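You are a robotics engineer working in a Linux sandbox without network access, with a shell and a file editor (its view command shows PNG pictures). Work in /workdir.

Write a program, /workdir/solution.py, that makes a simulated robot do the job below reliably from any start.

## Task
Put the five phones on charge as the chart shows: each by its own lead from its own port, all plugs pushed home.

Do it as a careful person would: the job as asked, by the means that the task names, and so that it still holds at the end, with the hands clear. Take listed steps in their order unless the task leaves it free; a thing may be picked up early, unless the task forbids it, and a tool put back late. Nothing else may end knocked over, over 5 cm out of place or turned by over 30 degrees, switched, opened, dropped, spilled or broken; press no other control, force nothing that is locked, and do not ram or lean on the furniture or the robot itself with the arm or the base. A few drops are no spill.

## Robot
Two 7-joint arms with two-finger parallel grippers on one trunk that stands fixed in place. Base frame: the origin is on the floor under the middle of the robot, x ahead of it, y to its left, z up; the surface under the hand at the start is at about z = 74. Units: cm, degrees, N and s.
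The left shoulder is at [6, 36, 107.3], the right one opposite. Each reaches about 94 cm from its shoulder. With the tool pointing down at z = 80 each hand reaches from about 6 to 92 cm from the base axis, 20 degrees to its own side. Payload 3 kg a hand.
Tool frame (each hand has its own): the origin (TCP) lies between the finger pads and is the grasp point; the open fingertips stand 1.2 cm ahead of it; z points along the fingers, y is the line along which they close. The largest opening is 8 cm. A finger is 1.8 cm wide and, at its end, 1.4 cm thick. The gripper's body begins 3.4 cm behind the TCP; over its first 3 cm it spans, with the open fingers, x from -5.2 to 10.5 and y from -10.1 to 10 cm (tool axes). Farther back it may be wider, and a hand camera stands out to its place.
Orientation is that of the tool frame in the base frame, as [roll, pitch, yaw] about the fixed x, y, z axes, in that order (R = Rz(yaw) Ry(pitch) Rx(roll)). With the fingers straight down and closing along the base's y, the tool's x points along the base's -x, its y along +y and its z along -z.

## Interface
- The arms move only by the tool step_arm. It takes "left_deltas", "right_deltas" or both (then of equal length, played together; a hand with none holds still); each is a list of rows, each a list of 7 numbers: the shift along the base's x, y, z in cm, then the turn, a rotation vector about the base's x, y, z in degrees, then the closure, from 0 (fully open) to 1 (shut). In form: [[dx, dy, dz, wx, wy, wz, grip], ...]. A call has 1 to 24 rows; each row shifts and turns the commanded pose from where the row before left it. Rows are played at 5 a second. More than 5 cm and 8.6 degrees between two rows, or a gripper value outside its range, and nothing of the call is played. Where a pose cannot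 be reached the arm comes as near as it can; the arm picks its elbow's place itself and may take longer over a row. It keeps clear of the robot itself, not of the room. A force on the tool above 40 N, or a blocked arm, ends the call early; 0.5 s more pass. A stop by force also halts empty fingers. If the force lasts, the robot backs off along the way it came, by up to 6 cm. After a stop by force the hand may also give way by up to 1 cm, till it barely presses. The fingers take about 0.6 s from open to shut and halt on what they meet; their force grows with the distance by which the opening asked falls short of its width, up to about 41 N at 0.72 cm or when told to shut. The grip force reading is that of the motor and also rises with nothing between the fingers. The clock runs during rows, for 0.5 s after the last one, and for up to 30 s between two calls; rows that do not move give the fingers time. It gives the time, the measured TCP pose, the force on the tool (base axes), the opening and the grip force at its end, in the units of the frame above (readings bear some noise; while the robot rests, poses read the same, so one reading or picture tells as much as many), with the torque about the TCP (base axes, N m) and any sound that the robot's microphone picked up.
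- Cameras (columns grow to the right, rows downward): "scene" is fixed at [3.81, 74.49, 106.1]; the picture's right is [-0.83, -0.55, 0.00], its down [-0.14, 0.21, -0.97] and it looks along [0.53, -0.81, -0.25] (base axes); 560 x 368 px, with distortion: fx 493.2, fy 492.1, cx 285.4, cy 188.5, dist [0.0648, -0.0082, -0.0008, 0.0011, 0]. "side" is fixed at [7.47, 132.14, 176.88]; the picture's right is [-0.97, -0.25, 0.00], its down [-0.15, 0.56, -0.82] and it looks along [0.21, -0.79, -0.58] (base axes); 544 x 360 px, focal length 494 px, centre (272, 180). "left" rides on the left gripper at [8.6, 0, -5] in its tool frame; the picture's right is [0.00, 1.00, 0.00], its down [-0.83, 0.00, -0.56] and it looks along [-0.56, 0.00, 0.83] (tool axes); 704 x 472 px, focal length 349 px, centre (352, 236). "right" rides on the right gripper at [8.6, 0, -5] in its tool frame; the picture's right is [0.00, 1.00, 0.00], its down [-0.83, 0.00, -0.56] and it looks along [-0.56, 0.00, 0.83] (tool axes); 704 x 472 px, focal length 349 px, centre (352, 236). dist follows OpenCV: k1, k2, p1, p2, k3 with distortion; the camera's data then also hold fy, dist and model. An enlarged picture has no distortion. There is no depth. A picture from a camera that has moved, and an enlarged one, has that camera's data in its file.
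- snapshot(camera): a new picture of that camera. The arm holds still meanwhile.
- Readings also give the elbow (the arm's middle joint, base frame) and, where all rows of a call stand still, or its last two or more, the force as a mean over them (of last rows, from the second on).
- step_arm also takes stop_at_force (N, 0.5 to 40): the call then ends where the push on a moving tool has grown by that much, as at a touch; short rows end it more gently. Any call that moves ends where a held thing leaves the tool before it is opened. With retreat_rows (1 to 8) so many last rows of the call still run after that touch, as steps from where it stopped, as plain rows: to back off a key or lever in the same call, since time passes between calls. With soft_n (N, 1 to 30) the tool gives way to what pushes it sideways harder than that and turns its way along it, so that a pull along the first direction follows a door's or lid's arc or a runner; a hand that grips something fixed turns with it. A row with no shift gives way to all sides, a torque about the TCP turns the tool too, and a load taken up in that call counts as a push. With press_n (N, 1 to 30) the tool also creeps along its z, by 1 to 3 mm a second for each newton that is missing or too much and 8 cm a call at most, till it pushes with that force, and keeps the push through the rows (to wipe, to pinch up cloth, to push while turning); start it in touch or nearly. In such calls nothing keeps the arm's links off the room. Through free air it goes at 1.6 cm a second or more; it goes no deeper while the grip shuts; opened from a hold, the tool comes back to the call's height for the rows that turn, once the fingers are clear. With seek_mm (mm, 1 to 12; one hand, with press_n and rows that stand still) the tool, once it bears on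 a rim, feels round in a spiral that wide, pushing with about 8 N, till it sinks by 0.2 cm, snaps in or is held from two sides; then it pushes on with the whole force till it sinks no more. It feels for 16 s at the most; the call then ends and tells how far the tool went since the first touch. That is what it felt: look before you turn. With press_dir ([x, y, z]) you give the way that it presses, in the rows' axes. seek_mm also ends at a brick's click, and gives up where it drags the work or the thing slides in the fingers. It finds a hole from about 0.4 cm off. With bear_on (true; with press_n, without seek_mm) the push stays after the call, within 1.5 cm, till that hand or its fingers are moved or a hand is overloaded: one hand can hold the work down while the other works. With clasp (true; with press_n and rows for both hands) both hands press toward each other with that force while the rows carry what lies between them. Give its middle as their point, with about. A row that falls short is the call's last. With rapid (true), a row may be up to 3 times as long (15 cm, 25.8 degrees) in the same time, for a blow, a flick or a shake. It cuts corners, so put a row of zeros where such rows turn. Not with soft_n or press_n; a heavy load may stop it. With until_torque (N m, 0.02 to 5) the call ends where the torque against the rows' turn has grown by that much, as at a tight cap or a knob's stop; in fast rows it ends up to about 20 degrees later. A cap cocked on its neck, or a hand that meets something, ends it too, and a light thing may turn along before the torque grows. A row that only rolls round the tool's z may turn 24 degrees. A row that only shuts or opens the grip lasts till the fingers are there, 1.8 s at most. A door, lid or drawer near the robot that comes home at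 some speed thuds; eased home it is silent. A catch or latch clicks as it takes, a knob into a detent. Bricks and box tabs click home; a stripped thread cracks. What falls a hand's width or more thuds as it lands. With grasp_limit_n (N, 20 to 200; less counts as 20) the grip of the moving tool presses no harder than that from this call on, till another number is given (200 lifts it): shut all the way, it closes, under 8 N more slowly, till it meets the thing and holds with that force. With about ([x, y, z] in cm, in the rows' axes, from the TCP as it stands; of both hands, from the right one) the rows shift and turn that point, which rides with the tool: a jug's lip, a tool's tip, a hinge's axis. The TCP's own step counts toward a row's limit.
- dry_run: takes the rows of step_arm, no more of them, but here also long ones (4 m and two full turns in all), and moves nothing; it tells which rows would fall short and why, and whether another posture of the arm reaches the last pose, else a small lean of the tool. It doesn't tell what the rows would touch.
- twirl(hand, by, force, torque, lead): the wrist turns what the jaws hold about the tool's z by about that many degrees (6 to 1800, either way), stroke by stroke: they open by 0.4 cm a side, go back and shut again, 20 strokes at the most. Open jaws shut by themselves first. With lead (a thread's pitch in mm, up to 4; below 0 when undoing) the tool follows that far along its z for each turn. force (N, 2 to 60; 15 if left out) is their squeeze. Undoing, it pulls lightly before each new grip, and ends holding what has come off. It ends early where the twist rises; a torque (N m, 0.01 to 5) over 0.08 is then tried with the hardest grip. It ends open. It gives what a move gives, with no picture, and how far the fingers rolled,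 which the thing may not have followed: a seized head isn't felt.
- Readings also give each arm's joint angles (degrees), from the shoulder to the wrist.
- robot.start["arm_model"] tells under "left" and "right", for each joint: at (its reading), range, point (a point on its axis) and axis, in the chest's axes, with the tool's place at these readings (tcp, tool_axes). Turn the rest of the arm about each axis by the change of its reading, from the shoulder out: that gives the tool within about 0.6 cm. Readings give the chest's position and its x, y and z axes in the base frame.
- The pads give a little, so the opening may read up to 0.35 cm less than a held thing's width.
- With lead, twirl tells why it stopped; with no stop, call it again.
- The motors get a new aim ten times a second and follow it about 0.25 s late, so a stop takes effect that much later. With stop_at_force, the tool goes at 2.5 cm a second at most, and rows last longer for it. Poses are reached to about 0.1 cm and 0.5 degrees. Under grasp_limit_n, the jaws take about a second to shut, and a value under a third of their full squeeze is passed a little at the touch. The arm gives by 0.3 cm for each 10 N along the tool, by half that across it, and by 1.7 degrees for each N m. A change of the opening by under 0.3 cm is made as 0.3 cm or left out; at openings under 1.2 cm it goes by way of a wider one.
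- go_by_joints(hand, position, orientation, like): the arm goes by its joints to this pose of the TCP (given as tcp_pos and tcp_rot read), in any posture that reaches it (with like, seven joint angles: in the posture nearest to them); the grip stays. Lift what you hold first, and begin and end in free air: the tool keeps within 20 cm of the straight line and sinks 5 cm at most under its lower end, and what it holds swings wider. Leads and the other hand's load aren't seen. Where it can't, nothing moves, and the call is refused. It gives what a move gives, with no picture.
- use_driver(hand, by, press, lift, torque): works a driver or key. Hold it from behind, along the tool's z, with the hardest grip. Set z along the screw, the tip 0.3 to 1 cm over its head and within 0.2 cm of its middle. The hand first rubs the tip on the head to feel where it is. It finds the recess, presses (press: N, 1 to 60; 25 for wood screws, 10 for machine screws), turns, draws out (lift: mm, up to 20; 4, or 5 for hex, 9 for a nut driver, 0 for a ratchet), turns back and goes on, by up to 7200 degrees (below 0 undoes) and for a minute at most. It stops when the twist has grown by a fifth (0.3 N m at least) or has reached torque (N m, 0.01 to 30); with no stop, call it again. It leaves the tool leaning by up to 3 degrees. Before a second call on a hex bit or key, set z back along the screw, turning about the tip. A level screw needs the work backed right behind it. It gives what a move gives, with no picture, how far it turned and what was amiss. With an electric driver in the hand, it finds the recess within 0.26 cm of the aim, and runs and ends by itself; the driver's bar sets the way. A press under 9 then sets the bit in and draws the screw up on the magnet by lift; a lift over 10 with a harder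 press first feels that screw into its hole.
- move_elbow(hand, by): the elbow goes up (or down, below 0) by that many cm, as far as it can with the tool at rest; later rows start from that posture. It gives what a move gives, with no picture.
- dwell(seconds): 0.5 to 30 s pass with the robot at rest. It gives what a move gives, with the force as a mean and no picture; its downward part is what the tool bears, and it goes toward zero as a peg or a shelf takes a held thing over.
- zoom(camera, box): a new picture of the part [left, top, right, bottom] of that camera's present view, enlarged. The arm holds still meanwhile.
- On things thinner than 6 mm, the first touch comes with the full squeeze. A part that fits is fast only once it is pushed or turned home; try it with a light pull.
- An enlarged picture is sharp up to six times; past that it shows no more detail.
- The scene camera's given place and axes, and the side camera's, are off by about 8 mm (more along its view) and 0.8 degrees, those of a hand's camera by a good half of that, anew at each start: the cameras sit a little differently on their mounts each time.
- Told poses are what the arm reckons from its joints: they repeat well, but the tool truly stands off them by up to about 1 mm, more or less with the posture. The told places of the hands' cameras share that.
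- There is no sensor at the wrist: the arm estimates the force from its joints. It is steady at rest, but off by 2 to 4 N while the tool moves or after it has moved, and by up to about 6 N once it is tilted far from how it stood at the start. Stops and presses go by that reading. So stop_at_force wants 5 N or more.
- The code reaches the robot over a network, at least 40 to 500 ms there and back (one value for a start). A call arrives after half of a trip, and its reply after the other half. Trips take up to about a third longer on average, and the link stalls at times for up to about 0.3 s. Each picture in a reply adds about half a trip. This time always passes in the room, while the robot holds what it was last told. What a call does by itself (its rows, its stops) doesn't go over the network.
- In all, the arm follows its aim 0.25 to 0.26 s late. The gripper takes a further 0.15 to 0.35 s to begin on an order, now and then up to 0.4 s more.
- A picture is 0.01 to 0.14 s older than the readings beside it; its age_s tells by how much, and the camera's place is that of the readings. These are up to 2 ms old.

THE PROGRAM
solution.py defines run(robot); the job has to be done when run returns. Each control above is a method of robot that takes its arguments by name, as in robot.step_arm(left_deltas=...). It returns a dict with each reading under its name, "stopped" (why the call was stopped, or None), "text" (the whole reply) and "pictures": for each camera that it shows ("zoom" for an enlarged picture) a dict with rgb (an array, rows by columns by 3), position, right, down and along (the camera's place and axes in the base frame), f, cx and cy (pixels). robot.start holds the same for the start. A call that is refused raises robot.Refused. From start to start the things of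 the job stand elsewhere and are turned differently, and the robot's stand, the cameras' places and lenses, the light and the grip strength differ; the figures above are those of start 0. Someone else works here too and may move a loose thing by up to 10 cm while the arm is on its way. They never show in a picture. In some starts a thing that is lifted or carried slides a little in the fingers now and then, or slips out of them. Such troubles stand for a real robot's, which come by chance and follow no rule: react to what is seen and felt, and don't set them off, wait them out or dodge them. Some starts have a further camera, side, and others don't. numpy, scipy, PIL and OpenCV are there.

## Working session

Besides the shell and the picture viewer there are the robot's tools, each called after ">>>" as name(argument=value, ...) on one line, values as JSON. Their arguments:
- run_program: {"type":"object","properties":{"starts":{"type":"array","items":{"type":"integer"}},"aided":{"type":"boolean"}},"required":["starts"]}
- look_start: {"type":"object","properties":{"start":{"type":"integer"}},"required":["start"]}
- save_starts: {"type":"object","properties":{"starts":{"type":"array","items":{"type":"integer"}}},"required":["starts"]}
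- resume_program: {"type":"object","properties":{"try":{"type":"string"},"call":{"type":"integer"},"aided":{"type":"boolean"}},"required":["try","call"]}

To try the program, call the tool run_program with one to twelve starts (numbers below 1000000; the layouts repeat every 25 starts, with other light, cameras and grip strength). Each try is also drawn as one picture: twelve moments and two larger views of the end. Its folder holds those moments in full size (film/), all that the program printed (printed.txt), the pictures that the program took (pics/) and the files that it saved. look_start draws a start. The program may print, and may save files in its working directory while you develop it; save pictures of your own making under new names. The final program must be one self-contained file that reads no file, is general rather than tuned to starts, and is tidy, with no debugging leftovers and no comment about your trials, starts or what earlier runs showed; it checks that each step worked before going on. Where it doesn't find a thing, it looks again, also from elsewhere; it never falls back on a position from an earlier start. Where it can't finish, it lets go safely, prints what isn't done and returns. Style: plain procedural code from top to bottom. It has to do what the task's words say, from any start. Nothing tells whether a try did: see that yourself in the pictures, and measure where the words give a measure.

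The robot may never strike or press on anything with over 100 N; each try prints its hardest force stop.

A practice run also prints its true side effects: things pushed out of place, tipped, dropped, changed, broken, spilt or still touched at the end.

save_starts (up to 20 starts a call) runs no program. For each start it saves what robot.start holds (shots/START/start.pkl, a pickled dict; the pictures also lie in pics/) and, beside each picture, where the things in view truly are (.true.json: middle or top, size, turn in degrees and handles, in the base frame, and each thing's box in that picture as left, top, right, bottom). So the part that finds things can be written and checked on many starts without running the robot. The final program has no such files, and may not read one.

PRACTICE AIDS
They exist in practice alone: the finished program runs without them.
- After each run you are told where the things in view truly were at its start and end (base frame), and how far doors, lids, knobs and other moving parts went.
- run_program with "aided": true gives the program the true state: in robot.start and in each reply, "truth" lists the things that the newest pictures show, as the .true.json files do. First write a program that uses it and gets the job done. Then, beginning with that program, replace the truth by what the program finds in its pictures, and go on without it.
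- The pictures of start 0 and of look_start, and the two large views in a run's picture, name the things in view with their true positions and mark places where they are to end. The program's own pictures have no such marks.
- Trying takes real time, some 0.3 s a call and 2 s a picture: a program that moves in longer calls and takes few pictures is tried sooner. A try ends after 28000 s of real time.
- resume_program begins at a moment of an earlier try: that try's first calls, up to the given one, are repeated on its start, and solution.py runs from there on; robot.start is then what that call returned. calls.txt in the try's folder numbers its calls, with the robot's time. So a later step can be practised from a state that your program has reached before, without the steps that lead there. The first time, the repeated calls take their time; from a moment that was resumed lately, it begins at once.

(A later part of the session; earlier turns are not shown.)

>>> run_program(starts=[12215,12317,12421,12503,12601,12710,12818,12924,13000,13107,13221,13315], aided=true)

```text
start 12215: the program ran to its end; ended at 741 s after 521 calls; force stops 0; side effects: none; picture: runs/045_start12215/film.png
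truly, at the start (base frame, cm): blue charging lead middle [50.5, -19.7, 74.2]; blue flat plug middle [51.9, -46.0, 74.4], turned -177.0 degrees; blue oval plug middle [49.1, 6.4, 74.4], turned 3.0 degrees; pink charging lead middle [40.8, -3.3, 74.2]; pink flat plug middle [39.4, 23.0, 74.4], turned 3.0 degrees; pink oval plug middle [43.6, -29.2, 74.4], turned -167.0 degrees; white charging lead middle [41.9, -16.3, 74.3]; white flat plug middle [40.7, -42.5, 74.4], turned -175.0 degrees; white oval plug middle [43.9, 9.8, 74.4], turned -4.0 degrees; orange charging lead middle [47.5, -5.1, 74.2]; orange flat plug middle [46.4, 21.1, 74.4], turned 3.0 degrees; orange oval plug middle [48.8, -31.3, 74.4], turned -177.0 degrees; green charging lead middle [32.4, -25.4, 74.2]; green flat plug middle [29.0, 0.6, 74.4], turned 8.0 degrees; green oval plug middle [36.0, -51.4, 74.4], turned -172.0 degrees; teal cased phone middle [58.8, 9.9, 77.2], turned -90.0 degrees
truly, at the end (base frame, cm): blue charging lead middle [41.3, -2.6, 75.6]; blue flat plug middle [50.3, -0.3, 77.2], turned -90.0 degrees; blue oval plug middle [50.2, 9.9, 77.1], turned -90.0 degrees; pink charging lead middle [38.0, -12.4, 75.1]; pink flat plug middle [50.3, -3.9, 77.2], turned -90.0 degrees; pink oval plug middle [50.2, -24.9, 77.2], turned -90.0 degrees; white charging lead middle [40.7, 0.4, 75.3]; white flat plug middle [50.3, -7.5, 77.2], turned -90.0 degrees; white oval plug middle [50.2, 18.3, 77.2], turned -90.0 degrees; orange charging lead middle [40.6, -23.0, 75.1]; orange flat plug middle [50.3, -11.1, 77.2], turned -90.0 degrees; orange oval plug middle [50.2, -41.7, 77.2], turned -90.0 degrees; green charging lead middle [37.6, -22.3, 75.4]; green flat plug middle [50.3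, -14.7, 77.2], turned -90.0 degrees; green oval plug middle [50.2, -33.2, 77.2], turned -90.0 degrees
Not done: the oval plug of the blue lead does not show as home in its socket.
Not done: the oval plug of the white lead does not show as home in its socket.
seated 10 turns 15 t 741.3 real 1055 pressed {('blue', 'oval'): 2, ('orange', 'flat'): 1, ('white', 'oval'): 2} gaps [ 0.   -0.01  0.   -0.02 -0.02 -0.01 -0.01  0.05  2.22  1.72]

start 12317: the program ran to its end; ended at 726 s after 462 calls; force stops 2, the hardest at 40 N; side effects: none; picture: runs/045_start12317/film.png
truly, at the start (base frame, cm): blue charging lead middle [47.5, 5.3, 74.2]; blue flat plug middle [50.6, -20.8, 74.4], turned -173.0 degrees; blue oval plug middle [44.4, 31.3, 74.4], turned 7.0 degrees; pink charging lead middle [40.3, 2.6, 74.2]; pink flat plug middle [36.9, 28.0, 74.4], turned 1.0 degrees; pink oval plug middle [43.5, -22.6, 74.4], turned 170.0 degrees; white charging lead middle [35.5, -12.8, 74.3]; white flat plug middle [40.3, -38.6, 74.4], turned -171.0 degrees; white oval plug middle [31.0, 12.9, 74.4], turned 8.0 degrees; orange charging lead middle [40.6, -0.6, 74.3]; orange flat plug middle [43.1, 25.5, 74.4], turned -2.0 degrees; orange oval plug middle [37.1, -26.5, 74.5], turned 172.0 degrees; green charging lead middle [33.0, -4.1, 74.2]; green flat plug middle [33.7, 22.1, 74.4], turned 1.0 degrees; green oval plug middle [32.1, -30.1, 74.4], turned 178.0 degrees; teal cased phone middle [58.8, 14.9, 77.2], turned -90.0 degrees
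truly, at the end (base frame, cm): blue charging lead middle [43.7, 2.7, 75.5]; blue flat plug middle [50.3, 4.7, 77.2], turned -90.0 degrees; blue oval plug middle [50.2, 14.9, 77.2], turned 90.0 degrees; pink charging lead middle [38.0, -6.9, 75.1]; pink flat plug middle [50.3, 1.1, 77.2], turned -90.0 degrees; pink oval plug middle [50.2, -19.9, 77.2], turned -90.0 degrees; white charging lead middle [40.9, 5.2, 75.6]; white flat plug middle [50.3, -2.5, 77.2], turned -90.0 degrees; white oval plug middle [50.2, 23.3, 77.2], turned -90.0 degrees; orange charging lead middle [42.4, -16.5, 76.1]; orange flat plug middle [50.3, -6.1, 77.2], turned -90.0 degrees; orange oval plug middle [50.2, -36.7, 77.2], turned 90.0 degrees; green charging lead middle [38.5, -16.4, 75.3]; green flat plug middle [50.3, -9.7, 77.2], turned -90.0 degrees; green oval plug middle [50.2, -28.3, 77.2], turned -90.0 degrees
seated 10 turns 15 t 726.1 real 1033 pressed {('blue', 'flat'): 1, ('pink', 'flat'): 1, ('white', 'flat'): 1} gaps [ 0.01  0.01  0.02 -0.01  0.01 -0.01 -0.04 -0.04  0.03  0.01]

start 12421: the program ran to its end; ended at 1372 s after 763 calls; force stops 4, the hardest at 40 N; side effects: none; picture: runs/045_start12421/film.png
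truly, at the start (base frame, cm): blue charging lead middle [61.9, 7.4, 74.3]; blue flat plug middle [57.6, -18.5, 74.5], turned 168.0 degrees; blue oval plug middle [65.4, 33.4, 74.4], turned -7.0 degrees; pink charging lead middle [69.5, -12.0, 74.2]; pink flat plug middle [68.5, 14.3, 74.4], turned 2.0 degrees; pink oval plug middle [70.5, -38.1, 74.4], turned -178.0 degrees; white charging lead middle [46.3, -3.5, 74.2]; white flat plug middle [45.2, -29.7, 74.4], turned 178.0 degrees; white oval plug middle [47.5, 22.7, 74.4], turned -3.0 degrees; orange charging lead middle [58.6, -7.0, 74.2]; orange flat plug middle [57.3, 19.2, 74.4], turned 4.0 degrees; orange oval plug middle [60.4, -33.2, 74.4], turned -177.0 degrees; green charging lead middle [52.2, -20.3, 74.3]; green flat plug middle [45.6, 5.1, 74.5], turned 16.0 degrees; green oval plug middle [58.2, -45.8, 74.4], turned -167.0 degrees; teal cased phone middle [78.8, 14.9, 77.2], turned -90.0 degrees
truly, at the end (base frame, cm): blue charging lead middle [59.3, 6.5, 75.3]; blue flat plug middle [70.2, 4.5, 77.2], turned -83.0 degrees; blue oval plug middle [70.2, 14.9, 77.2], turned -90.0 degrees; pink charging lead middle [63.1, -7.7, 75.2]; pink flat plug middle [70.3, 1.2, 77.2], turned -90.0 degrees; pink oval plug middle [62.1, -29.4, 74.5], turned -172.0 degrees; white charging lead middle [56.1, -4.4, 74.6]; white flat plug middle [47.7, -20.5, 74.6], turned 0.0 degrees; white oval plug middle [54.3, 8.2, 74.9], turned -135.0 degrees; orange charging lead middle [59.7, -10.3, 74.7]; orange flat plug middle [70.3, -6.1, 77.2], turned -90.0 degrees; orange oval plug middle [61.2, -32.1, 74.6], turned 180.0 degrees; green charging lead middle [55.9, -14.7, 74.7]; green flat plug middle [70.3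, -9.6, 77.2], turned -90.0 degrees; green oval plug middle [56.1, -36.5, 74.4], turned -163.0 degrees; purple cased phone middle [78.8, -28.3, 77.2], turned -90.0 degrees
capped
seated 5 turns 32 t 1371.3 real 3016 pressed {} gaps []

start 12503: the program ran to its end; ended at 1168 s after 627 calls; force stops 3, the hardest at 40 N; side effects: none; picture: runs/045_start12503/film.png
truly, at the start (base frame, cm): blue charging lead middle [42.9, 13.5, 74.3]; blue flat plug middle [42.2, -12.5, 74.4], turned -178.0 degrees; blue oval plug middle [41.9, 39.2, 74.4], turned 11.0 degrees; pink charging lead middle [53.1, 0.3, 74.2]; pink flat plug middle [55.7, 26.4, 74.4], turned -5.0 degrees; pink oval plug middle [50.7, -25.8, 74.4], turned 175.0 degrees; white charging lead middle [39.5, 13.7, 74.2]; white flat plug middle [34.6, -12.2, 74.4], turned 169.0 degrees; white oval plug middle [45.1, 39.3, 74.4], turned -13.0 degrees; orange charging lead middle [50.0, 6.6, 74.2]; orange flat plug middle [51.0, 32.9, 74.4], turned -2.0 degrees; orange oval plug middle [49.1, -19.5, 74.4], turned 178.0 degrees; green charging lead middle [32.4, -3.3, 74.2]; green flat plug middle [31.2, 22.9, 74.4], turned 3.0 degrees; green oval plug middle [33.8, -29.5, 74.4], turned -177.0 degrees; purple cased phone middle [63.8, -18.3, 77.2], turned -90.0 degrees
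truly, at the end (base frame, cm): blue charging lead middle [45.2, 13.2, 75.6]; blue flat plug middle [55.3, 14.7, 77.2], turned -90.0 degrees; blue oval plug middle [55.2, 25.0, 77.2], turned -90.0 degrees; pink charging lead middle [42.6, -10.2, 75.0]; pink flat plug middle [45.2, -4.9, 75.3], turned -164.0 degrees; pink oval plug middle [51.7, -28.8, 74.4], turned -122.0 degrees; white charging lead middle [45.6, 15.2, 75.6]; white flat plug middle [55.3, 7.5, 77.1], turned -90.0 degrees; white oval plug middle [55.2, 33.3, 77.2], turned -90.0 degrees; orange charging lead middle [44.4, 8.5, 76.5]; orange flat plug middle [55.0, 3.6, 77.3], turned -78.0 degrees; orange oval plug middle [40.0, -7.7, 74.4], turned 176.0 degrees; green charging lead middle [36.6, -8.2, 74.8]; green flat plug middle [55.2, 0.4, 77.2], turned -90.0 degrees; green oval plug middle [31.9, -30.7, 74.4], turned -169.0 degrees; teal cased phone middle [63.8, 25.0, 77.2], turned -90.0 degrees
capped
seated 6 turns 32 t 1167.3 real 2012 pressed {} gaps []

start 12601: the program ran to its end; ended at 792 s after 580 calls; force stops 0; side effects: none; picture: runs/045_start12601/film.png
truly, at the start (base frame, cm): blue charging lead middle [55.5, 9.1, 74.2]; blue flat plug middle [57.2, -17.1, 74.4], turned -177.0 degrees; blue oval plug middle [54.7, 35.3, 74.4], turned 3.0 degrees; pink charging lead middle [48.8, -3.6, 74.2]; pink flat plug middle [47.5, 22.6, 74.4], turned 3.0 degrees; pink oval plug middle [50.1, -29.8, 74.4], turned -177.0 degrees; white charging lead middle [33.7, 18.3, 74.2]; white flat plug middle [35.9, -7.9, 74.4], turned -174.0 degrees; white oval plug middle [31.9, 44.5, 74.4], turned 4.0 degrees; orange charging lead middle [42.3, 1.1, 74.2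]; orange flat plug middle [41.6, 27.4, 74.4], turned 2.0 degrees; orange oval plug middle [43.1, -25.1, 74.4], turned -178.0 degrees; green charging lead middle [33.9, -4.3, 74.2]; green flat plug middle [33.0, 22.0, 74.4], turned 1.0 degrees; green oval plug middle [35.0, -30.5, 74.4], turned -178.0 degrees; purple cased phone middle [63.8, -18.3, 77.2], turned -90.0 degrees
truly, at the end (base frame, cm): blue charging lead middle [46.1, 12.7, 75.5]; blue flat plug middle [55.3, 14.7, 77.2], turned -90.0 degrees; blue oval plug middle [55.2, 24.9, 77.2], turned -90.0 degrees; pink charging lead middle [42.9, -1.6, 75.1]; pink flat plug middle [55.3, 11.1, 77.2], turned -90.0 degrees; pink oval plug middle [55.2, -9.9, 77.2], turned -90.0 degrees; white charging lead middle [43.5, 18.2, 75.3]; white flat plug middle [55.3, 7.5, 77.2], turned -90.0 degrees; white oval plug middle [55.2, 33.3, 77.2], turned -90.0 degrees; orange charging lead middle [44.2, -9.5, 75.3]; orange flat plug middle [55.3, 3.9, 77.2], turned -90.0 degrees; orange oval plug middle [55.2, -26.7, 77.2], turned -90.0 degrees; green charging lead middle [44.1, -4.4, 75.5]; green flat plug middle [55.3, 0.3, 77.2], turned -90.0 degrees; green oval plug middle [55.2, -18.2, 77.2], turned -90.0 degrees
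seated 10 turns 13 t 792.0 real 1113 pressed {('blue', 'flat'): 2, ('orange', 'flat'): 1, ('green', 'flat'): 1, ('white', 'flat'): 1} gaps [ 0.01  0.01  0.01  0.   -0.04 -0.06 -0.04 -0.05  0.02  0.01]

start 12710: the program ran to its end; ended at 1273 s after 756 calls; force stops 18, the hardest at 56 N; side effects: none; picture: runs/045_start12710/film.png
truly, at the start (base frame, cm): blue charging lead middle [50.6, 4.7, 74.2]; blue flat plug middle [54.9, -21.0, 74.4], turned -175.0 degrees; blue oval plug middle [46.4, 30.5, 74.4], turned 9.0 degrees; pink charging lead middle [59.8, 3.5, 74.2]; pink flat plug middle [57.5, 29.7, 74.4], turned 5.0 degrees; pink oval plug middle [62.2, -22.6, 74.4], turned -175.0 degrees; white charging lead middle [52.6, 13.0, 74.2]; white flat plug middle [56.5, -12.8, 74.4], turned -177.0 degrees; white oval plug middle [49.1, 38.9, 74.4], turned 9.0 degrees; orange charging lead middle [52.9, -6.0, 74.4]; orange flat plug middle [56.0, 19.8, 74.4], turned -9.0 degrees; orange oval plug middle [50.1, -31.9, 74.4], turned 175.0 degrees; green charging lead middle [36.5, -10.2, 74.2]; green flat plug middle [37.2, 16.1, 74.4], turned -1.0 degrees; green oval plug middle [36.1, -36.4, 74.4], turned 179.0 degrees; red cased phone middle [68.8, 28.3, 77.2], turned -90.0 degrees
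truly, at the end (base frame, cm): blue charging lead middle [48.9, 9.6, 75.5]; blue flat plug middle [60.3, 9.7, 77.2], turned -90.0 degrees; blue oval plug middle [60.2, 19.9, 77.2], turned -90.0 degrees; pink charging lead middle [51.5, -1.7, 75.9]; pink flat plug middle [60.3, 6.1, 77.2], turned -90.0 degrees; pink oval plug middle [60.2, -14.9, 77.2], turned -90.0 degrees; white charging lead middle [48.9, 13.5, 75.2]; white flat plug middle [60.3, 2.5, 77.2], turned -90.0 degrees; white oval plug middle [60.2, 28.3, 77.2], turned -90.0 degrees; orange charging lead middle [45.8, -11.9, 74.8]; orange flat plug middle [60.3, -1.1, 77.2], turned -90.0 degrees; orange oval plug middle [48.6, -34.5, 74.4], turned -144.0 degrees; green charging lead middle [48.7, -10.3, 75.3]; green flat plug middle [60.3, -4.7, 77.2], turned -90.0 degrees; green oval plug middle [60.2, -23.3, 77.2], turned -90.0 degrees
Not done: the oval plug of the orange lead does not show as home in its socket.
seated 9 turns 28 t 1273.2 real 1917 pressed {('blue', 'flat'): 1} gaps [0.02 0.01 0.   0.   0.   0.01 0.   0.04 0.02]

start 12818: the program ran to its end; ended at 959 s after 674 calls; force stops 4, the hardest at 58 N; side effects: none; picture: runs/045_start12818/film.png
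truly, at the start (base frame, cm): blue charging lead middle [62.8, 6.1, 74.3]; blue flat plug middle [68.5, -19.5, 74.4], turned -169.0 degrees; blue oval plug middle [57.9, 31.8, 74.4], turned 7.0 degrees; pink charging lead middle [63.1, -2.2, 74.4]; pink flat plug middle [67.0, 23.7, 74.7], turned -9.0 degrees; pink oval plug middle [59.7, -28.1, 74.4], turned 172.0 degrees; white charging lead middle [60.3, 9.6, 74.3]; white flat plug middle [57.1, -16.2, 74.4], turned 172.0 degrees; white oval plug middle [63.0, 35.5, 74.4], turned 3.0 degrees; orange charging lead middle [66.1, 7.0, 74.2]; orange flat plug middle [67.6, 33.0, 74.4], turned -3.0 degrees; orange oval plug middle [64.9, -18.9, 74.4], turned -176.0 degrees; green charging lead middle [51.0, -12.4, 74.2]; green flat plug middle [47.2, 13.6, 74.4], turned 9.0 degrees; green oval plug middle [55.0, -38.3, 74.4], turned -171.0 degrees; purple cased phone middle [78.8, -23.3, 77.2], turned -90.0 degrees
truly, at the end (base frame, cm): blue charging lead middle [61.5, 11.4, 75.4]; blue flat plug middle [70.3, 9.7, 77.2], turned -90.0 degrees; blue oval plug middle [70.2, 20.0, 77.2], turned -90.0 degrees; pink charging lead middle [57.7, -4.1, 75.1]; pink flat plug middle [70.3, 6.1, 77.2], turned -90.0 degrees; pink oval plug middle [70.2, -14.9, 77.2], turned -90.0 degrees; white charging lead middle [58.1, 14.0, 75.3]; white flat plug middle [70.3, 2.5, 77.2], turned 90.0 degrees; white oval plug middle [70.2, 28.4, 77.2], turned 90.0 degrees; orange charging lead middle [63.7, -10.9, 75.5]; orange flat plug middle [70.3, -1.1, 77.2], turned -90.0 degrees; orange oval plug middle [70.2, -31.7, 77.2], turned -91.0 degrees; green charging lead middle [60.1, -8.6, 75.6]; green flat plug middle [70.3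, -4.7, 77.2], turned -90.0 degrees; green oval plug middle [70.2, -23.3, 77.2], turned -90.0 degrees
seated 10 turns 19 t 958.9 real 1492 pressed {('blue', 'flat'): 2, ('green', 'flat'): 1, ('pink', 'flat'): 1} gaps [ 0.   -0.01  0.   -0.02 -0.01 -0.07 -0.06 -0.06  0.01 -0.01]

start 12924: the program ran to its end; ended at 700 s after 483 calls; force stops 0; side effects: none; picture: runs/045_start12924/film.png
truly, at the start (base frame, cm): blue charging lead middle [43.9, 10.4, 74.3]; blue flat plug middle [46.6, -15.6, 74.4], turned -172.0 degrees; blue oval plug middle [41.8, 36.3, 74.4], turned 4.0 degrees; pink charging lead middle [43.9, 5.8, 74.3]; pink flat plug middle [46.0, 31.6, 74.4], turned 4.0 degrees; pink oval plug middle [42.9, -20.0, 74.5], turned -170.0 degrees; white charging lead middle [28.2, 7.6, 74.3]; white flat plug middle [31.7, -18.2, 74.4], turned -168.0 degrees; white oval plug middle [26.3, 33.6, 74.4], turned 8.0 degrees; orange charging lead middle [43.3, -10.5, 74.2]; orange flat plug middle [47.2, 15.5, 74.4], turned -1.0 degrees; orange oval plug middle [39.6, -36.4, 74.4], turned 170.0 degrees; green charging lead middle [31.7, 1.8, 74.2]; green flat plug middle [35.8, 27.2, 74.4], turned -8.0 degrees; green oval plug middle [28.2, -23.1, 74.4], turned -168.0 degrees; red cased phone middle [58.8, 33.3, 77.2], turned -90.0 degrees
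truly, at the end (base frame, cm): blue charging lead middle [38.9, 14.5, 75.5]; blue flat plug middle [50.3, 14.7, 77.2], turned -90.0 degrees; blue oval plug middle [50.2, 24.9, 77.2], turned -90.0 degrees; pink charging lead middle [39.5, 2.7, 75.3]; pink flat plug middle [50.3, 11.1, 77.2], turned -90.0 degrees; pink oval plug middle [50.2, -9.8, 77.2], turned -90.0 degrees; white charging lead middle [38.0, 19.5, 75.4]; white flat plug middle [50.3, 7.5, 77.2], turned -90.0 degrees; white oval plug middle [50.2, 33.3, 77.2], turned -90.0 degrees; orange charging lead middle [41.7, -6.8, 75.5]; orange flat plug middle [50.3, 3.9, 77.2], turned -90.0 degrees; orange oval plug middle [50.2, -26.7, 77.2], turned -90.0 degrees; green charging lead middle [40.7, -3.0, 75.7]; green flat plug middle [50.3, 0.3, 77.2], turned -90.0 degrees; green oval plug middle [50.2, -18.3, 77.2], turned -90.0 degrees
seated 10 turns 18 t 700.4 real 1033 pressed {('white', 'flat'): 1} gaps [ 0.    0.    0.   -0.01 -0.01  0.    0.    0.01  0.02  0.02]

start 13000: the program ran to its end; ended at 832 s after 576 calls; force stops 0; side effects: none; picture: runs/045_start13000/film.png
truly, at the start (base frame, cm): blue charging lead middle [52.0, 7.6, 74.2]; blue flat plug middle [50.7, -18.7, 74.4], turned 177.0 degrees; blue oval plug middle [53.3, 33.7, 74.4], turned -3.0 degrees; pink charging lead middle [55.3, -6.3, 74.2]; pink flat plug middle [54.8, 20.0, 74.4], turned 1.0 degrees; pink oval plug middle [55.8, -32.5, 74.4], turned -179.0 degrees; white charging lead middle [33.7, -3.3, 74.2]; white oval plug middle [31.3, 22.8, 74.4], turned 5.0 degrees; orange charging lead middle [41.0, -19.9, 74.2]; orange flat plug middle [39.2, 6.4, 74.4], turned 4.0 degrees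; orange oval plug middle [42.9, -46.0, 74.4], turned -176.0 degrees; green charging lead middle [31.9, -17.9, 74.2]; green flat plug middle [29.9, 8.3, 74.4], turned 10.0 degrees; red cased phone middle [63.8, 23.3, 77.2], turned -90.0 degrees; teal cased phone middle [63.8, 14.9, 77.2], turned -90.0 degrees; purple cased phone middle [63.8, -28.3, 77.2], turned -90.0 degrees
truly, at the end (base frame, cm): blue charging lead middle [43.3, 5.8, 75.4]; blue flat plug middle [55.3, 4.7, 77.2], turned -90.0 degrees; blue oval plug middle [55.2, 14.9, 77.2], turned -90.0 degrees; pink charging lead middle [43.7, -5.7, 75.0]; pink flat plug middle [55.3, 1.1, 77.2], turned -90.0 degrees; pink oval plug middle [55.2, -19.9, 77.2], turned -90.0 degrees; white charging lead middle [43.5, 8.2, 75.5]; white flat plug middle [55.3, -2.5, 77.2], turned -90.0 degrees; white oval plug middle [55.2, 23.3, 77.2], turned -90.0 degrees; orange charging lead middle [46.5, -16.9, 75.7]; orange flat plug middle [55.3, -6.1, 77.2], turned -90.0 degrees; orange oval plug middle [55.2, -36.6, 77.2], turned -91.0 degrees; green charging lead middle [45.0, -13.0, 75.6]; green flat plug middle [55.3, -9.7, 77.2], turned -90.0 degrees; green oval plug middle [55.2, -28.3, 77.2], turned -90.0 degrees
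seated 10 turns 16 t 832.3 real 1190 pressed {('blue', 'flat'): 2, ('pink', 'flat'): 2} gaps [ 0.01  0.01  0.01 -0.03 -0.02 -0.02  0.1   0.09  0.04  0.02]

start 13107: the program ran to its end; ended at 527 s after 318 calls; force stops 0; side effects: none; picture: runs/045_start13107/film.png
truly, at the start (base frame, cm): blue charging lead middle [57.8, -7.9, 74.2]; blue flat plug middle [59.2, -34.2, 74.4], turned -177.0 degrees; blue oval plug middle [56.4, 18.2, 74.4], turned 3.0 degrees; pink charging lead middle [55.2, -15.8, 74.3]; pink flat plug middle [58.2, 10.3, 74.5], turned -11.0 degrees; pink oval plug middle [53.6, -41.9, 74.4], turned 177.0 degrees; white charging lead middle [46.3, 0.3, 74.2]; white flat plug middle [43.4, -25.8, 74.4], turned 174.0 degrees; white oval plug middle [49.4, 26.3, 74.4], turned -7.0 degrees; orange charging lead middle [47.1, -7.1, 74.2]; orange flat plug middle [46.3, 19.1, 74.4], turned 2.0 degrees; orange oval plug middle [48.0, -33.3, 74.4], turned -178.0 degrees; green charging lead middle [47.7, -7.8, 74.2]; green flat plug middle [52.0, 18.1, 74.4], turned -9.0 degrees; green oval plug middle [43.7, -33.7, 74.4], turned 171.0 degrees; red cased phone middle [73.8, 18.3, 77.2], turned -90.0 degrees
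truly, at the end (base frame, cm): blue charging lead middle [54.7, 0.1, 75.5]; blue flat plug middle [65.3, -0.3, 77.2], turned -90.0 degrees; blue oval plug middle [65.2, 9.9, 77.2], turned -90.0 degrees; pink charging lead middle [52.5, -15.5, 75.1]; pink flat plug middle [65.3, -3.9, 77.2], turned -90.0 degrees; pink oval plug middle [65.2, -25.0, 77.2], turned -90.0 degrees; white charging lead middle [53.7, 3.0, 75.4]; white flat plug middle [65.3, -7.5, 77.2], turned -90.0 degrees; white oval plug middle [65.2, 18.3, 77.2], turned -90.0 degrees; orange charging lead middle [55.5, -22.8, 75.9]; orange flat plug middle [65.3, -11.1, 77.2], turned -90.0 degrees; orange oval plug middle [65.2, -41.7, 77.2], turned -90.0 degrees; green charging lead middle [53.4, -20.6, 75.4]; green flat plug middle [65.3, -14.7, 77.2], turned -90.0 degrees; green oval plug middle [65.2, -33.3, 77.2], turned -90.0 degrees
seated 10 turns 10 t 526.5 real 754 pressed {} gaps [-0.02  0.    0.01 -0.01 -0.02 -0.03 -0.04  0.05  0.04  0.04]

start 13221: the program ran to its end; ended at 618 s after 378 calls; force stops 0; side effects: none; picture: runs/045_start13221/film.png
truly, at the start (base frame, cm): blue charging lead middle [61.9, 7.4, 74.3]; blue flat plug middle [57.6, -18.5, 74.5], turned 168.0 degrees; blue oval plug middle [65.4, 33.4, 74.4], turned -7.0 degrees; pink charging lead middle [69.5, -12.0, 74.2]; pink flat plug middle [68.5, 14.3, 74.4], turned 2.0 degrees; pink oval plug middle [70.5, -38.2, 74.4], turned -178.0 degrees; white charging lead middle [46.3, -3.5, 74.2]; white flat plug middle [45.2, -29.8, 74.4], turned 178.0 degrees; white oval plug middle [47.5, 22.7, 74.4], turned -3.0 degrees; orange charging lead middle [58.6, -7.1, 74.2]; orange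 flat plug middle [57.3, 19.2, 74.4], turned 4.0 degrees; orange oval plug middle [60.4, -33.2, 74.4], turned -177.0 degrees; green charging lead middle [52.2, -20.3, 74.3]; green flat plug middle [45.6, 5.1, 74.5], turned 16.0 degrees; green oval plug middle [58.2, -45.8, 74.4], turned -167.0 degrees; teal cased phone middle [78.8, 14.9, 77.2], turned -90.0 degrees
truly, at the end (base frame, cm): blue charging lead middle [58.3, 6.8, 75.2]; blue flat plug middle [70.3, 4.7, 77.2], turned -90.0 degrees; blue oval plug middle [70.2, 14.9, 77.2], turned -90.0 degrees; pink charging lead middle [58.0, -12.3, 75.2]; pink flat plug middle [70.3, 1.1, 77.2], turned -90.0 degrees; pink oval plug middle [70.2, -19.9, 77.2], turned -90.0 degrees; white charging lead middle [58.1, 9.5, 75.4]; white flat plug middle [70.3, -2.5, 77.2], turned -90.0 degrees; white oval plug middle [70.2, 23.3, 77.2], turned -90.0 degrees; orange charging lead middle [62.3, -16.4, 75.6]; orange flat plug middle [70.3, -6.1, 77.2], turned -90.0 degrees; orange oval plug middle [70.2, -36.7, 77.2], turned -90.0 degrees; green charging lead middle [60.4, -12.8, 75.9]; green flat plug middle [70.3, -9.7, 77.2], turned -90.0 degrees; green oval plug middle [70.2, -28.2, 77.2], turned -90.0 degrees
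seated 10 turns 14 t 618.2 real 908 pressed {} gaps [-0.01  0.   -0.01 -0.02 -0.02 -0.03 -0.01 -0.03  0.04  0.02]

start 13315: the program ran to its end; ended at 762 s after 493 calls; force stops 0; side effects: none; picture: runs/045_start13315/film.png
truly, at the start (base frame, cm): blue charging lead middle [50.5, -19.7, 74.2]; blue flat plug middle [51.9, -46.0, 74.4], turned -177.0 degrees; blue oval plug middle [49.1, 6.4, 74.4], turned 3.0 degrees; pink charging lead middle [40.8, -3.3, 74.2]; pink flat plug middle [39.4, 23.0, 74.4], turned 3.0 degrees; pink oval plug middle [43.6, -29.2, 74.4], turned -167.0 degrees; white charging lead middle [41.9, -16.3, 74.3]; white flat plug middle [40.7, -42.5, 74.4], turned -175.0 degrees; white oval plug middle [43.9, 9.8, 74.4], turned -4.0 degrees; orange charging lead middle [47.5, -5.1, 74.2]; orange flat plug middle [46.4, 21.1, 74.4], turned 3.0 degrees; orange oval plug middle [48.8, -31.3, 74.4], turned -177.0 degrees; green charging lead middle [32.4, -25.4, 74.2]; green flat plug middle [29.0, 0.6, 74.4], turned 8.0 degrees; green oval plug middle [36.0, -51.4, 74.4], turned -172.0 degrees; teal cased phone middle [58.8, 9.9, 77.2], turned -90.0 degrees
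truly, at the end (base frame, cm): blue charging lead middle [40.0, -1.2, 77.1]; blue flat plug middle [50.3, -0.3, 77.2], turned -90.0 degrees; blue oval plug middle [50.2, 9.9, 77.2], turned 90.0 degrees; pink charging lead middle [38.6, -11.9, 75.6]; pink flat plug middle [50.3, -3.9, 77.2], turned -90.0 degrees; pink oval plug middle [50.2, -24.9, 77.2], turned -90.0 degrees; white charging lead middle [39.6, 1.3, 76.3]; white flat plug middle [50.3, -7.5, 77.1], turned -90.0 degrees; white oval plug middle [50.1, 18.2, 77.2], turned -89.0 degrees; orange charging lead middle [38.9, -25.4, 75.2]; orange flat plug middle [50.3, -11.1, 77.2], turned -90.0 degrees; orange oval plug middle [50.2, -41.7, 77.2], turned -90.0 degrees; green charging lead middle [39.6, -18.0, 77.0]; green flat plug middle [50.3, -14.7, 77.2], turned -90.0 degrees; green oval plug middle [50.2, -33.3, 77.2], turned -90.0 degrees
seated 10 turns 17 t 762.0 real 1246 pressed {('green', 'flat'): 1, ('white', 'flat'): 1} gaps [ 0.    0.   -0.01  0.    0.    0.02  0.01  0.03  0.04  0.03]
```

```bash
cd /workdir && grep -v "socket\|   rough\|   place" runs/045_start12710/log.txt | cut -c1-200 | sed 's/  */ /g' | head -230
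```

```text
[24 30] survey None {'left': array([ 0.06, 0.14, -1.02, -0.01]), 'right': array([-0.19, 0.21, -0.61, -0. ])} [('blue', 'teal'), ('pink', 'yellow'), ('white', 'red'), ('orange', 'grey'), ('green', '
[24 30] front 61.48038927903448 -1.5912031543268377 32.60000000000048
[24 30] {'red': ((61.58), (28.39)), 'teal': ((61.45), (19.9)), 'yellow': ((61.48), (-14.84)), 'grey': ((71.66), (-31.58)), 'purple': ((61.42), (-23.29))} [61.48 9.72 61.48 -4.68]
[28 34] overview seated 0 b(-7,-19,-82,1.8) w(-5,-11,-84,1.6) p(-4,31,90,1.6) o(-5,21,79,1.8) g(-24,18,90,1.6) g(-26,-35,-92,1.4) w(-12,41,100,1.2) b(-15,32,102,1.4) o(-12,-30,-94,1.4) | 
[28 34] PUSHBACK grey 8.6
[37 52] overview seated 0 b(-7,-19,-82,1.8) w(-5,-11,-84,1.6) p(-4,31,90,1.8) o(-5,21,79,1.6) g(-24,18,88,1.6) g(-26,-35,-92,1.4) w(-12,41,99,1.2) b(-15,32,100,1.4) o(-12,-30,-94,1.4) | 
[37 52] DRAG pink oval [-1.08 -8.8 0.6 ]
[41 60] hold ('left', 'hook', array([-1.58, 11.29, 0. ]), 20.2)
[44 68] lower [-1.58 11.29 1.3 0. 22. 0. ] left 0.15 
[45 68] STOPPED stopped in row 12 (left hand): the force on the tool passed its limit at 40 N (the reading ['next_step', 'drag_cable'] [-0.8, 1.7, 0.6] [0.1, -0.7, -1.3]
[50 77] overview seated 0 b(-7,-19,-82,1.8) w(-5,-11,-84,1.6) p(-4,31,84,1.8) g(-24,18,90,1.6) o(-6,21,77,1.6) g(-26,-35,-92,1.4) o(-12,-30,-95,1.4) b(-15,32,101,1.4) w(-12,41,99,1.2) | 
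[50 77] DRAG pink oval [ -0.98 -13. 0.6 ]
[54 86] hold ('right', 'hook', array([-0.96, -7.79, 0. ]), 5.4)
[57 94] lower [-0.96 -7.79 1.31 0. 24. 0. ] left 0.17 
[58 94] touch stopped in row 8 (right hand): the force
[63 103] overview seated 0 b(-7,-19,-82,1.8) w(-5,-11,-84,1.6) p(-4,31,82,1.8) o(-6,21,77,1.6) g(-24,18,90,1.6) g(-26,-35,-92,1.4) w(-12,41,99,1.2) b(-15,32,102,1.4) o(-12,-30,-95,1.4) | 
[63 103] PUSHBACK grey 8.6
[72 120] overview seated 0 b(-7,-19,-82,1.8) w(-5,-11,-84,1.6) p(-4,31,82,1.8) o(-6,21,77,1.6) g(-24,18,90,1.6) g(-26,-35,-92,1.4) w(-12,41,98,1.2) o(-12,-30,-94,1.4) b(-15,32,102,1.4) | 
[72 120] DRAG pink oval [ -0.98 -16.4 0.6 ]
[76 128] hold ('right', 'hook', array([ -1.12, -13.14, 0. ]), 3.8)
[79 135] lower [ -1.12 -13.14 1.3 0. 22. 0. ] left 0.17 
[85 145] overview seated 0 b(-9,-20,-72,1.8) w(-9,-12,-93,1.6) p(-4,31,83,1.8) o(-6,21,77,1.8) g(-24,18,90,1.6) g(-26,-35,-90,1.4) p(-7,-21,-84,1.4) w(-12,41,98,1.2) b(-15,32,102,1.4) o(-12,-31,-96,1.
[85 145] PUSHBACK grey 8.6
[94 162] overview seated 0 b(-9,-20,-72,1.8) w(-9,-12,-92,1.6) p(-4,31,83,1.8) o(-6,21,77,1.8) g(-24,18,90,1.6) g(-26,-35,-92,1.4) p(-7,-21,-83,1.4) w(-12,41,100,1.2) o(-12,-31,-95,1.4) b(-15,32,101,1
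[94 162] TURN ('green', 'flat') left try 1 True
[102 180] lower [-24.3 17.43 1.3 88. 0. 0. ] left 0.02 
[103 181] width 1.5
[104 181] fit [ 0.21 0. -0.7 1. 0. ] [(([ 0.28, 0.05, -0.83]), 1)]
[104 181] held (array([ 0.37, 0. , -0.88, 1. ]), -0.19) 35.8
[109 189] fit [ 0.28 -0.01 -0.74 1.5 0. ] [(([ 0.34, 0.01, -0.83]), 1)]
[109 189] aim [ 0.01 -0.01 -0.02 -1.09]
[111 197] push 20 True [ 1. -0.04 -0.04] 1.5
[118 205] overview seated 1 b(-9,-20,-70,1.8) w(-9,-12,-92,1.6) p(-4,31,83,1.8) o(-6,21,77,1.6) g(-26,-37,-84,1.4) p(-7,-21,-84,1.4) b(-15,32,100,1.4) w(-12,41,99,1.2) o(-12,-31,-95,1.4) | 
[118 205] TURN ('orange', 'flat') left try 1 True
[126 221] lower [-5.51 21.16 1.62 76. 0. 0. ] left 0.02 HIGH
[127 222] width 1.47
[128 222] fit [ 0.15 -0.01 -1.03 0. 0. ] [(([ 0.25, -0.01, -1.18]), 0)]
[128 222] held (array([ 0.31, -0.01, -1.23, 0. ]), -0.2) 35.6
[133 230] fit [ 0.22 -0.01 -1.07 0.5 0. ] [(([ 0.25, -0.01, -1.21]), 0)]
[133 230] aim [-0.04 -0.04 -0.01 -0.07]
[135 237] push 20 False [0.67 0. 0.01] 1.47
[136 241] push 30 True [ 1.1 -0.06 -0.08] 1.47
[143 250] overview seated 2 b(-9,-20,-72,1.8) w(-9,-12,-92,1.6) p(-4,31,85,1.8) g(-26,-37,-84,1.4) p(-7,-21,-84,1.4) o(-11,-34,-94,1.4) b(-15,32,101,1.4) w(-12,41,100,1.2) | 
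[143 250] TURN ('pink', 'flat') left try 1 True
[150 265] lower [-3.99 30.69 1.3 85. 0. 0. ] left 0.04 
[151 266] width 1.5
[152 266] fit [ 0.05 -0.02 -0.75 0.5 0. ] [(([ 0.16, 0.06, -0.87]), 0)]
[152 266] held (array([ 0.19, -0.02, -0.92, 0.5 ]), -0.17) 36.1
[157 275] fit [-0.03 -0.02 -0.7 0. 0. ] [(([ 0.15, 0.02, -0.93]), 0)]
[157 275] aim [-0.06 -0.1 -0.01 -0.57]
[159 283] push 20 True [ 1.02 0.03 -0.01] 1.47
[166 291] overview seated 3 b(-9,-20,-71,1.8) w(-9,-12,-90,1.6) p(-7,-25,-121,1.4) g(-26,-37,-83,1.4) o(-11,-34,-94,1.4) b(-15,32,100,1.4) w(-12,41,98,1.2) | 
[166 291] TURN ('blue', 'flat') right try 1 True
[173 307] lower [ -8.63 -19.41 1.3 -72. 0. 0. ] left -0.05 
[174 308] width 1.5
[175 308] fit [ 0.18 -0.01 -0.69 -0.5 0. ] [(([ 0.34, -0.06, -0.84]), 0)]
[175 308] held (array([ 0.26, -0.01, -0.8 , -0.5 ]), -0.1) 36.8
[180 317] fit [ 0.19 0.01 -0.7 -0.5 0. ] [(([ 0.17, -0.12, -0.76]), 1)]
[180 317] aim [-0.11 0.01 0.06 0.36]
[182 324] push 20 True [0.88 0.06 0.01] 1.5
[189 333] overview seated 4 p(-6,-26,-100,1.4) w(-9,-12,-93,1.6) g(-25,-30,-97,1.4) w(-12,41,99,1.2) o(-12,-32,-72,1.4) b(-15,35,85,1.4) | 
[189 333] TURN ('white', 'flat') right try 1 True
[197 349] lower [ -8.84 -11.42 1.62 -93. 0. 0. ] left 0.04 HIGH
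[198 350] width 1.47
[199 350] fit [ 0.27 0.01 -1.07 0. 0. ] [(([ 0.51, -0.1 , -1.15]), 1)]
[199 350] held (array([ 0.37, 0.01, -1.2 , 0. ]), -0.12) 36.0
[204 358] fit [ 0.24 0.01 -1.05 0. 0. ] [(([ 0.29, -0.1 , -1.2 ]), 1)]
[204 358] aim [-0.09 0.02 0.03 -0.07]
[206 366] push 20 True [1.01 0.05 0.01] 1.47
[213 375] overview seated 5 p(-5,-19,-99,1.4) g(-25,-29,-96,1.4) o(-12,-31,-74,1.2) b(-15,35,82,1.4) w(-13,43,104,1.2) | 
[213 375] TURN ('blue', 'oval') left try 1 True
[221 390] lower [-15.32 34.99 1.3 82. 0. 0. ] left 0.00 
[222 391] width 1.17
[223 391] fit [ 0.05 0. -0.71 0. 0. ] [(([ 0.14, 0.01, -0.94]), 0)]
[223 391] held (array([ 0.24, 0. , -0.94, 0. ]), -0.23) 36.1
[228 399] fit [ 0.05 -0.01 -0.71 0. 0. ] [(([ 0.18, -0.01, -0.86]), 0)]
[228 399] aim [-0.05 -0.03 -0.04 -0.1 ]
[230 406] push 20 True [ 0.85 -0.04 -0.01] 1.17
[237 415] overview seated 6 p(-5,-19,-101,1.4) g(-25,-29,-96,1.4) o(-12,-31,-73,1.2) w(-13,43,105,1.2) | 
[237 415] TURN ('white', 'oval') left try 1 True
[245 430] lower [-12.73 42.72 1.3 105. 0. 0. ] left -0.01 
[246 431] width 1.17
[247 431] fit [-0.01 -0.01 -0.68 0.5 -5. ] [(([ 0.1 , 0.03, -0.9 ]), 0)]
[247 431] held (array([ 0.16, -0.01, -0.9 , 0.5 ]), -0.22) 36.2
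[252 439] fit [-0.07 -0.02 -0.6 2. -5. ] [(([ 0.02, 0.06, -0.9 ]), 0)]
[252 439] aim [-0.03 -0.12 -0.01 -0.61]
[254 447] push 20 True [ 0.74 -0.03 -0.02] 1.17
[261 455] overview seated 7 p(-5,-20,-101,1.4) g(-25,-29,-96,1.4) o(-12,-31,-73,1.4) | 
[261 455] TURN ('pink', 'oval') right try 4 True
[268 471] lower [ -4.75 -19.12 1.3 -100. 0. 0. ] left 0.03 
[269 473] width 1.2
[270 473] fit [ 0.44 -0.01 -0.75 -3. 0. ] [(([ 0.52, -0.04, -0.75]), -3)]
[270 473] held (array([ 0.54, -0.01, -0.87, -3. ]), -0.12) 36.2
[275 481] fit [ 0.48 0. -0.77 -3. 0. ] [(([ 0.33, -0.1 , -0.83]), -3)]
[275 481] aim [-0.14 0. 0.02 2.95]
[277 489] push 20 True [ 0.96 -0.01 -0.02] 1.17
[284 498] overview seated 8 g(-25,-29,-98,1.4) o(-12,-31,-75,1.2) | 
[284 498] TURN ('green', 'oval') right try 1 True
[292 512] lower [-24.82 -28.97 1.3 -97. 0. 0. ] left 0.07 
[293 513] width 1.17
[294 513] fit [ 0.31 -0.01 -0.74 -0.5 0. ] [(([ 0.56, -0.03, -0.85]), 0)]
[294 513] held (array([ 0.39, -0.01, -0.85, -0.5 ]), -0.11) 35.8
[299 522] fit [ 0.38 0. -0.78 0. 0. ] [(([ 0.31, -0.09, -0.86]), 1)]
[299 522] aim [-0.09 0.06 0.09 0.31]
[301 529] push 20 True [ 0.82 0. -0.02] 1.17
[308 537] overview seated 9 o(-12,-31,-73,1.4) | 
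[308 537] TURN ('orange', 'oval') right try 1 True
[316 551] lower [-11.48 -30.76 1.3 -73. 0. 0. ] left -0.03 
[317 552] width 1.2
[318 552] fit [ 0.27 0.01 -0.68 0. 0. ] [(([ 0.33, -0.17, -0.81]), 1)]
[318 552] held (array([ 0.37, 0.01, -0.81, 0. ]), -0.13) 35.8
[321 560] STOPPED stopped in row 1 (right hand): the force on the tool passed its limit at 56 N (the reading ['plug_in', 'aim'] [1.4, 0.4, 0.1] [-3.7, 0.8, 7.2]
[321 561] AIM none
[321 561] LAY [-11.88 -31.5 0.6 ] -62
[330 576] overview seated 9 o(-12,-32,-52,1.4) | 
[330 576] TURN ('orange', 'oval') right try 2 True
[338 590] lower [-11.94 -31.49 1.3 -53. 0. 0. ] left 0.04 
[339 592] width 1.17
[340 592] fit [ 0.28 0. -0.75 0.5 0. ] [(([ 0.35, -0.09, -0.83]), 1)]
[340 592] held (array([ 0.34, 0. , -0.83, 0.5 ]), -0.08) 36.0
[343 598] STOPPED stopped in row 1 (right hand): the force on the tool passed its limit at 44 N (the reading ['plug_in', 'aim'] [0.9, 0.7, -0.9] [-3.8, 0.6, 5.4]
[343 599] AIM none
[343 599] LAY [-12.38 -32. 0.6 ] -63
[352 615] overview seated 9 o(-13,-32,-55,1.4) | 
[352 615] TURN ('orange', 'oval') right try 3 True
[360 629] lower [-12.43 -32.03 1.3 -54. 0. 0. ] left -0.06 
[361 630] width 1.17
[362 630] fit [ 0.23 0.01 -0.73 -0.5 0. ] [(([ 0.3 , -0.18, -0.8 ]), 0)]
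[362 630] held (array([ 0.29, 0.01, -0.8 , -0.5 ]), -0.08) 35.9
[364 635] STOPPED stopped in row 2 (right hand): the force on the tool passed its limit at 40 N (the reading ['plug_in', 'aim'] [0.9, 1.3, -0.5] [-0.6, 0.8, 1.4]
[365 637] STOPPED stopped in row 1 (right hand): the force on the tool passed its limit at 40 N (the reading ['plug_in', 'aim'] [1.5, 1.0, -1.3] [-3.7, 0.3, 2.7]
[365 638] AIM none
[365 638] LAY [-12.38 -32.5 0.6 ] -63
[374 654] overview seated 9 o(-13,-33,-57,1.4) | 
[374 654] TURN ('orange', 'oval') right try 4 True
[382 668] lower [-12.37 -32.46 1.3 -56. 0. 0. ] left 0.00 
[383 669] width 1.17
[384 669] fit [ 0.3 -0.01 -0.76 -0.5 0. ] [(([ 0.35, -0.14, -0.86]), 0)]
[384 669] held (array([ 0.38, -0.01, -0.86, -0.5 ]), -0.1) 36.0
[387 675] STOPPED stopped in row 1 (right hand): the force on the tool passed its limit at 53 N (the reading ['plug_in', 'aim'] [1.7, 1.8, 0.4] [-4.2, 0.6, 7.1]
[387 676] AIM none
[387 676] LAY [-11.88 -32.5 0.6 ] -62
[396 692] overview seated 9 o(-12,-33,-55,1.4) | 
[396 692] TURN ('orange', 'oval') right try 5 True
[404 705] lower [-11.87 -32.48 1.3 -56. 0. 0. ] left 0.06 
[405 707] width 1.17
[406 707] fit [ 0.34 -0.01 -0.81 1. 0. ] [(([ 0.34, -0.12, -0.9 ]), 1)]
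[406 707] held (array([ 0.41, -0.01, -0.9 , 1. ]), -0.09) 36.3
[409 713] STOPPED stopped in row 1 (right hand): the force on the tool passed its limit at 40 N (the reading ['plug_in', 'aim'] [1.4, 3.3, 0.3] [-1.8, 0.0, 4.6]
[409 714] AIM none
[409 714] LAY [-12.38 -32. 0.6 ] -63
[418 729] overview seated 9 o(-13,-32,-52,1.4) | 
[418 729] TURN ('orange', 'oval') right try 6 True
[426 743] lower [-12.36 -32.03 1.3 -52. 0. 0. ] left 0.06 
[427 744] width 1.17
[428 744] fit [ 0.11 0.01 -0.73 0. 0. ] [(([ 0.23, -0.13, -0.9 ]), 1)]
[428 744] held (array([ 0.25, 0.01, -0.9 , 0. ]), -0.18) 36.3
[431 750] STOPPED stopped in row 1 (right hand): the force on the tool passed its limit at 52 N (the reading ['plug_in', 'aim'] [0.8, 1.9, 0.3] [-2.8, 0.1, 5.3]
[431 751] AIM none
[431 751] LAY [-12.88 -31.5 0.6 ] -63
[440 767] overview seated 9 o(-13,-32,-53,1.4) | 
[440 767] TURN ('orange', 'oval') right try 7 True
[448 781] lower [-12.97 -31.45 1.3 -52. 0. 0. ] left -0.05 
[449 782] width 1.2
[450 782] fit [ 0.29 0.01 -0.69 0. 0. ] [(([ 0.39, -0.15, -0.81]), 1)]
[450 782] held (array([ 0.39, 0.01, -0.81, 0. ]), -0.12) 35.6
[453 788] STOPPED stopped in row 1 (right hand): the force on the tool passed its limit at 50 N (the reading ['plug_in', 'aim'] [0.9, 1.3, 1.1] [-2.5, 1.3, 5.2]
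[453 790] AIM none
[453 790] LAY [-12.88 -31.5 0.6 ] -63
[462 805] overview seated 9 o(-13,-32,-53,1.4) | 
[462 805] TURN ('orange', 'oval') right try 8 True
[470 817] lower [-12.73 -31.62 1.3 -52. 0. 0. ] left 0.00 
[471 819] width 1.2
[472 819] fit [ 0.28 0.01 -0.72 0. 0. ] [(([ 0.35, -0.11, -0.84]), 1)]
[472 819] held (array([ 0.37, 0.01, -0.84, 0. ]), -0.11) 36.0
[475 825] STOPPED stopped in row 1 (right hand): the force on the tool passed its limit at 45 N (the reading ['plug_in', 'aim'] [0.3, 1.3, 0.1] [-2.0, 1.2, 6.1]
[475 826] AIM none
[475 826] LAY [-12.38 -32. 0.6 ] -63
[484 841] overview seated 9 o(-12,-32,-50,1.4) | 
[484 841] TURN ('orange', 'oval') right try 9 True
[492 854] lower [-12.32 -31.98 1.3 -50. 0. 0. ] left 0.05 
[493 855] width 1.17
[494 855] fit [ 0.23 0. -0.79 -0.5 0. ] [(([ 0.26, -0.14, -0.89]), 0)]
[494 855] held (array([ 0.31, 0. , -0.89, -0.5 ]), -0.1) 36.5
[497 862] STOPPED stopped in row 1 (right hand): the force on the tool passed its limit at 46 N (the reading ['plug_in', 'aim'] [0.7, 1.7, 0.2] [-0.8, -1.2, 4.3]
[497 863] AIM none
[497 863] LAY [-12.38 -32. 0.6 ] -63
[506 878] overview seated 9 o(-13,-32,-55,1.4) | 
[506 878] TURN ('orange', 'oval') right try 10 True
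[514 892] lower [-12.44 -31.9 1.3 -53. 0. 0. ] left 0.04 
[515 894] width 1.17
[516 894] fit [ 0.28 -0.01 -0.77 0. 5. ] [(([ 0.37, -0.15, -0.89]), 1)]
[516 894] held (array([ 0.37, -0.01, -0.89, 0. ]), -0.11) 35.9
[519 900] STOPPED stopped in row 1 (right hand): the force on the tool passed its limit at 40 N (the reading ['plug_in', 'aim'] [-0.1, 1.7, 0.1] [-2.7, 0.8, 5.3]
[519 901] AIM none
[519 901] LAY [-12.88 -32.5 0.6 ] -64
[528 917] overview seated 9 o(-13,-33,-59,1.4) | 
[528 917] TURN ('orange', 'oval') right try 11 True
[536 930] lower [-12.83 -32.55 1.3 -57. 0. 0. ] left -0.01 
[537 932] width 1.2
[538 932] fit [ 0.3 0.01 -0.74 -0.5 0. ] [(([ 0.31, -0.1 , -0.84]), 0)]
[538 932] held (array([ 0.38, 0.01, -0.84, -0.5 ]), -0.1) 36.7
[541 938] STOPPED stopped in row 1 (right hand): the force on the tool passed its limit at 47 N (the reading ['plug_in', 'aim'] [0.9, 2.0, 0.8] [-2.9, 1.4, 5.4]
[541 940] AIM none
[541 940] LAY [-13.38 -32.5 0.6 ] -65
[550 955] overview seated 9 o(-14,-33,-59,1.4) | 
[550 955] TURN ('orange', 'oval') right try 12 True
[558 969] lower [-13.44 -32.56 1.3 -58. 0. 0. ] left 0.04 
[559 970] width 1.17
[560 970] fit [ 0.24 0. -0.78 -1. 0. ] [(([ 0.32, -0.11, -0.87]), 0)]
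[560 970] held (array([ 0.32, 0. , -0.87, -1. ]), -0.09) 36.0
[563 977] STOPPED stopped in row 1 (right hand): the force on the tool passed its limit at 40 N (the reading ['plug_in', 'aim'] [1.6, 1.9, -0.5] [-1.8, 2.0, 6.6]
[563 978] AIM none
[563 978] LAY [-13.88 -32. 0.6 ] -65
[572 994] overview seated 9 o(-14,-32,-56,1.4) | 
[572 994] TURN ('orange', 'oval') right try 13 True
[580 1008] lower [-13.99 -32. 1.3 -55. 0. 0. ] left 0.00 
[581 1009] width 1.17
[582 1009] fit [ 0.24 0. -0.73 -0.5 0. ] [(([ 0.3 , -0.18, -0.82]), 0)]
[582 1009] held (array([ 0.32, 0. , -0.82, -0.5 ]), -0.09) 36.5
[585 1016] STOPPED stopped in row 1 (right hand): the force on the tool passed its limit at 45 N (the reading ['plug_in', 'aim'] [0.3, 1.2, -0.8] [-3.9, 0.8, 4.6]
[585 1017] AIM none
[585 1017] LAY [-13.38 -31.5 0.6 ] -64
[594 1032] overview seated 9 o(-13,-32,-51,1.4) | 
[594 1032] TURN ('orange', 'oval') right try 14 True
[602 1046] lower [-13.38 -31.57 1.3 -51. 0. 0. ] left -0.04 
[603 1047] width 1.2
[604 1047] fit [ 0.23 0. -0.68 -0.5 0. ] [(([ 0.3 , -0.15, -0.78]), 1)]
[604 1047] held (array([ 0.31, 0. , -0.78, -0.5 ]), -0.1) 36.0
[607 1054] STOPPED stopped in row 1 (right hand): the force on the tool passed its limit at 55 N (the reading ['plug_in', 'aim'] [0.3, 1.2, -0.4] [-0.8, 1.0, 4.6]
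```

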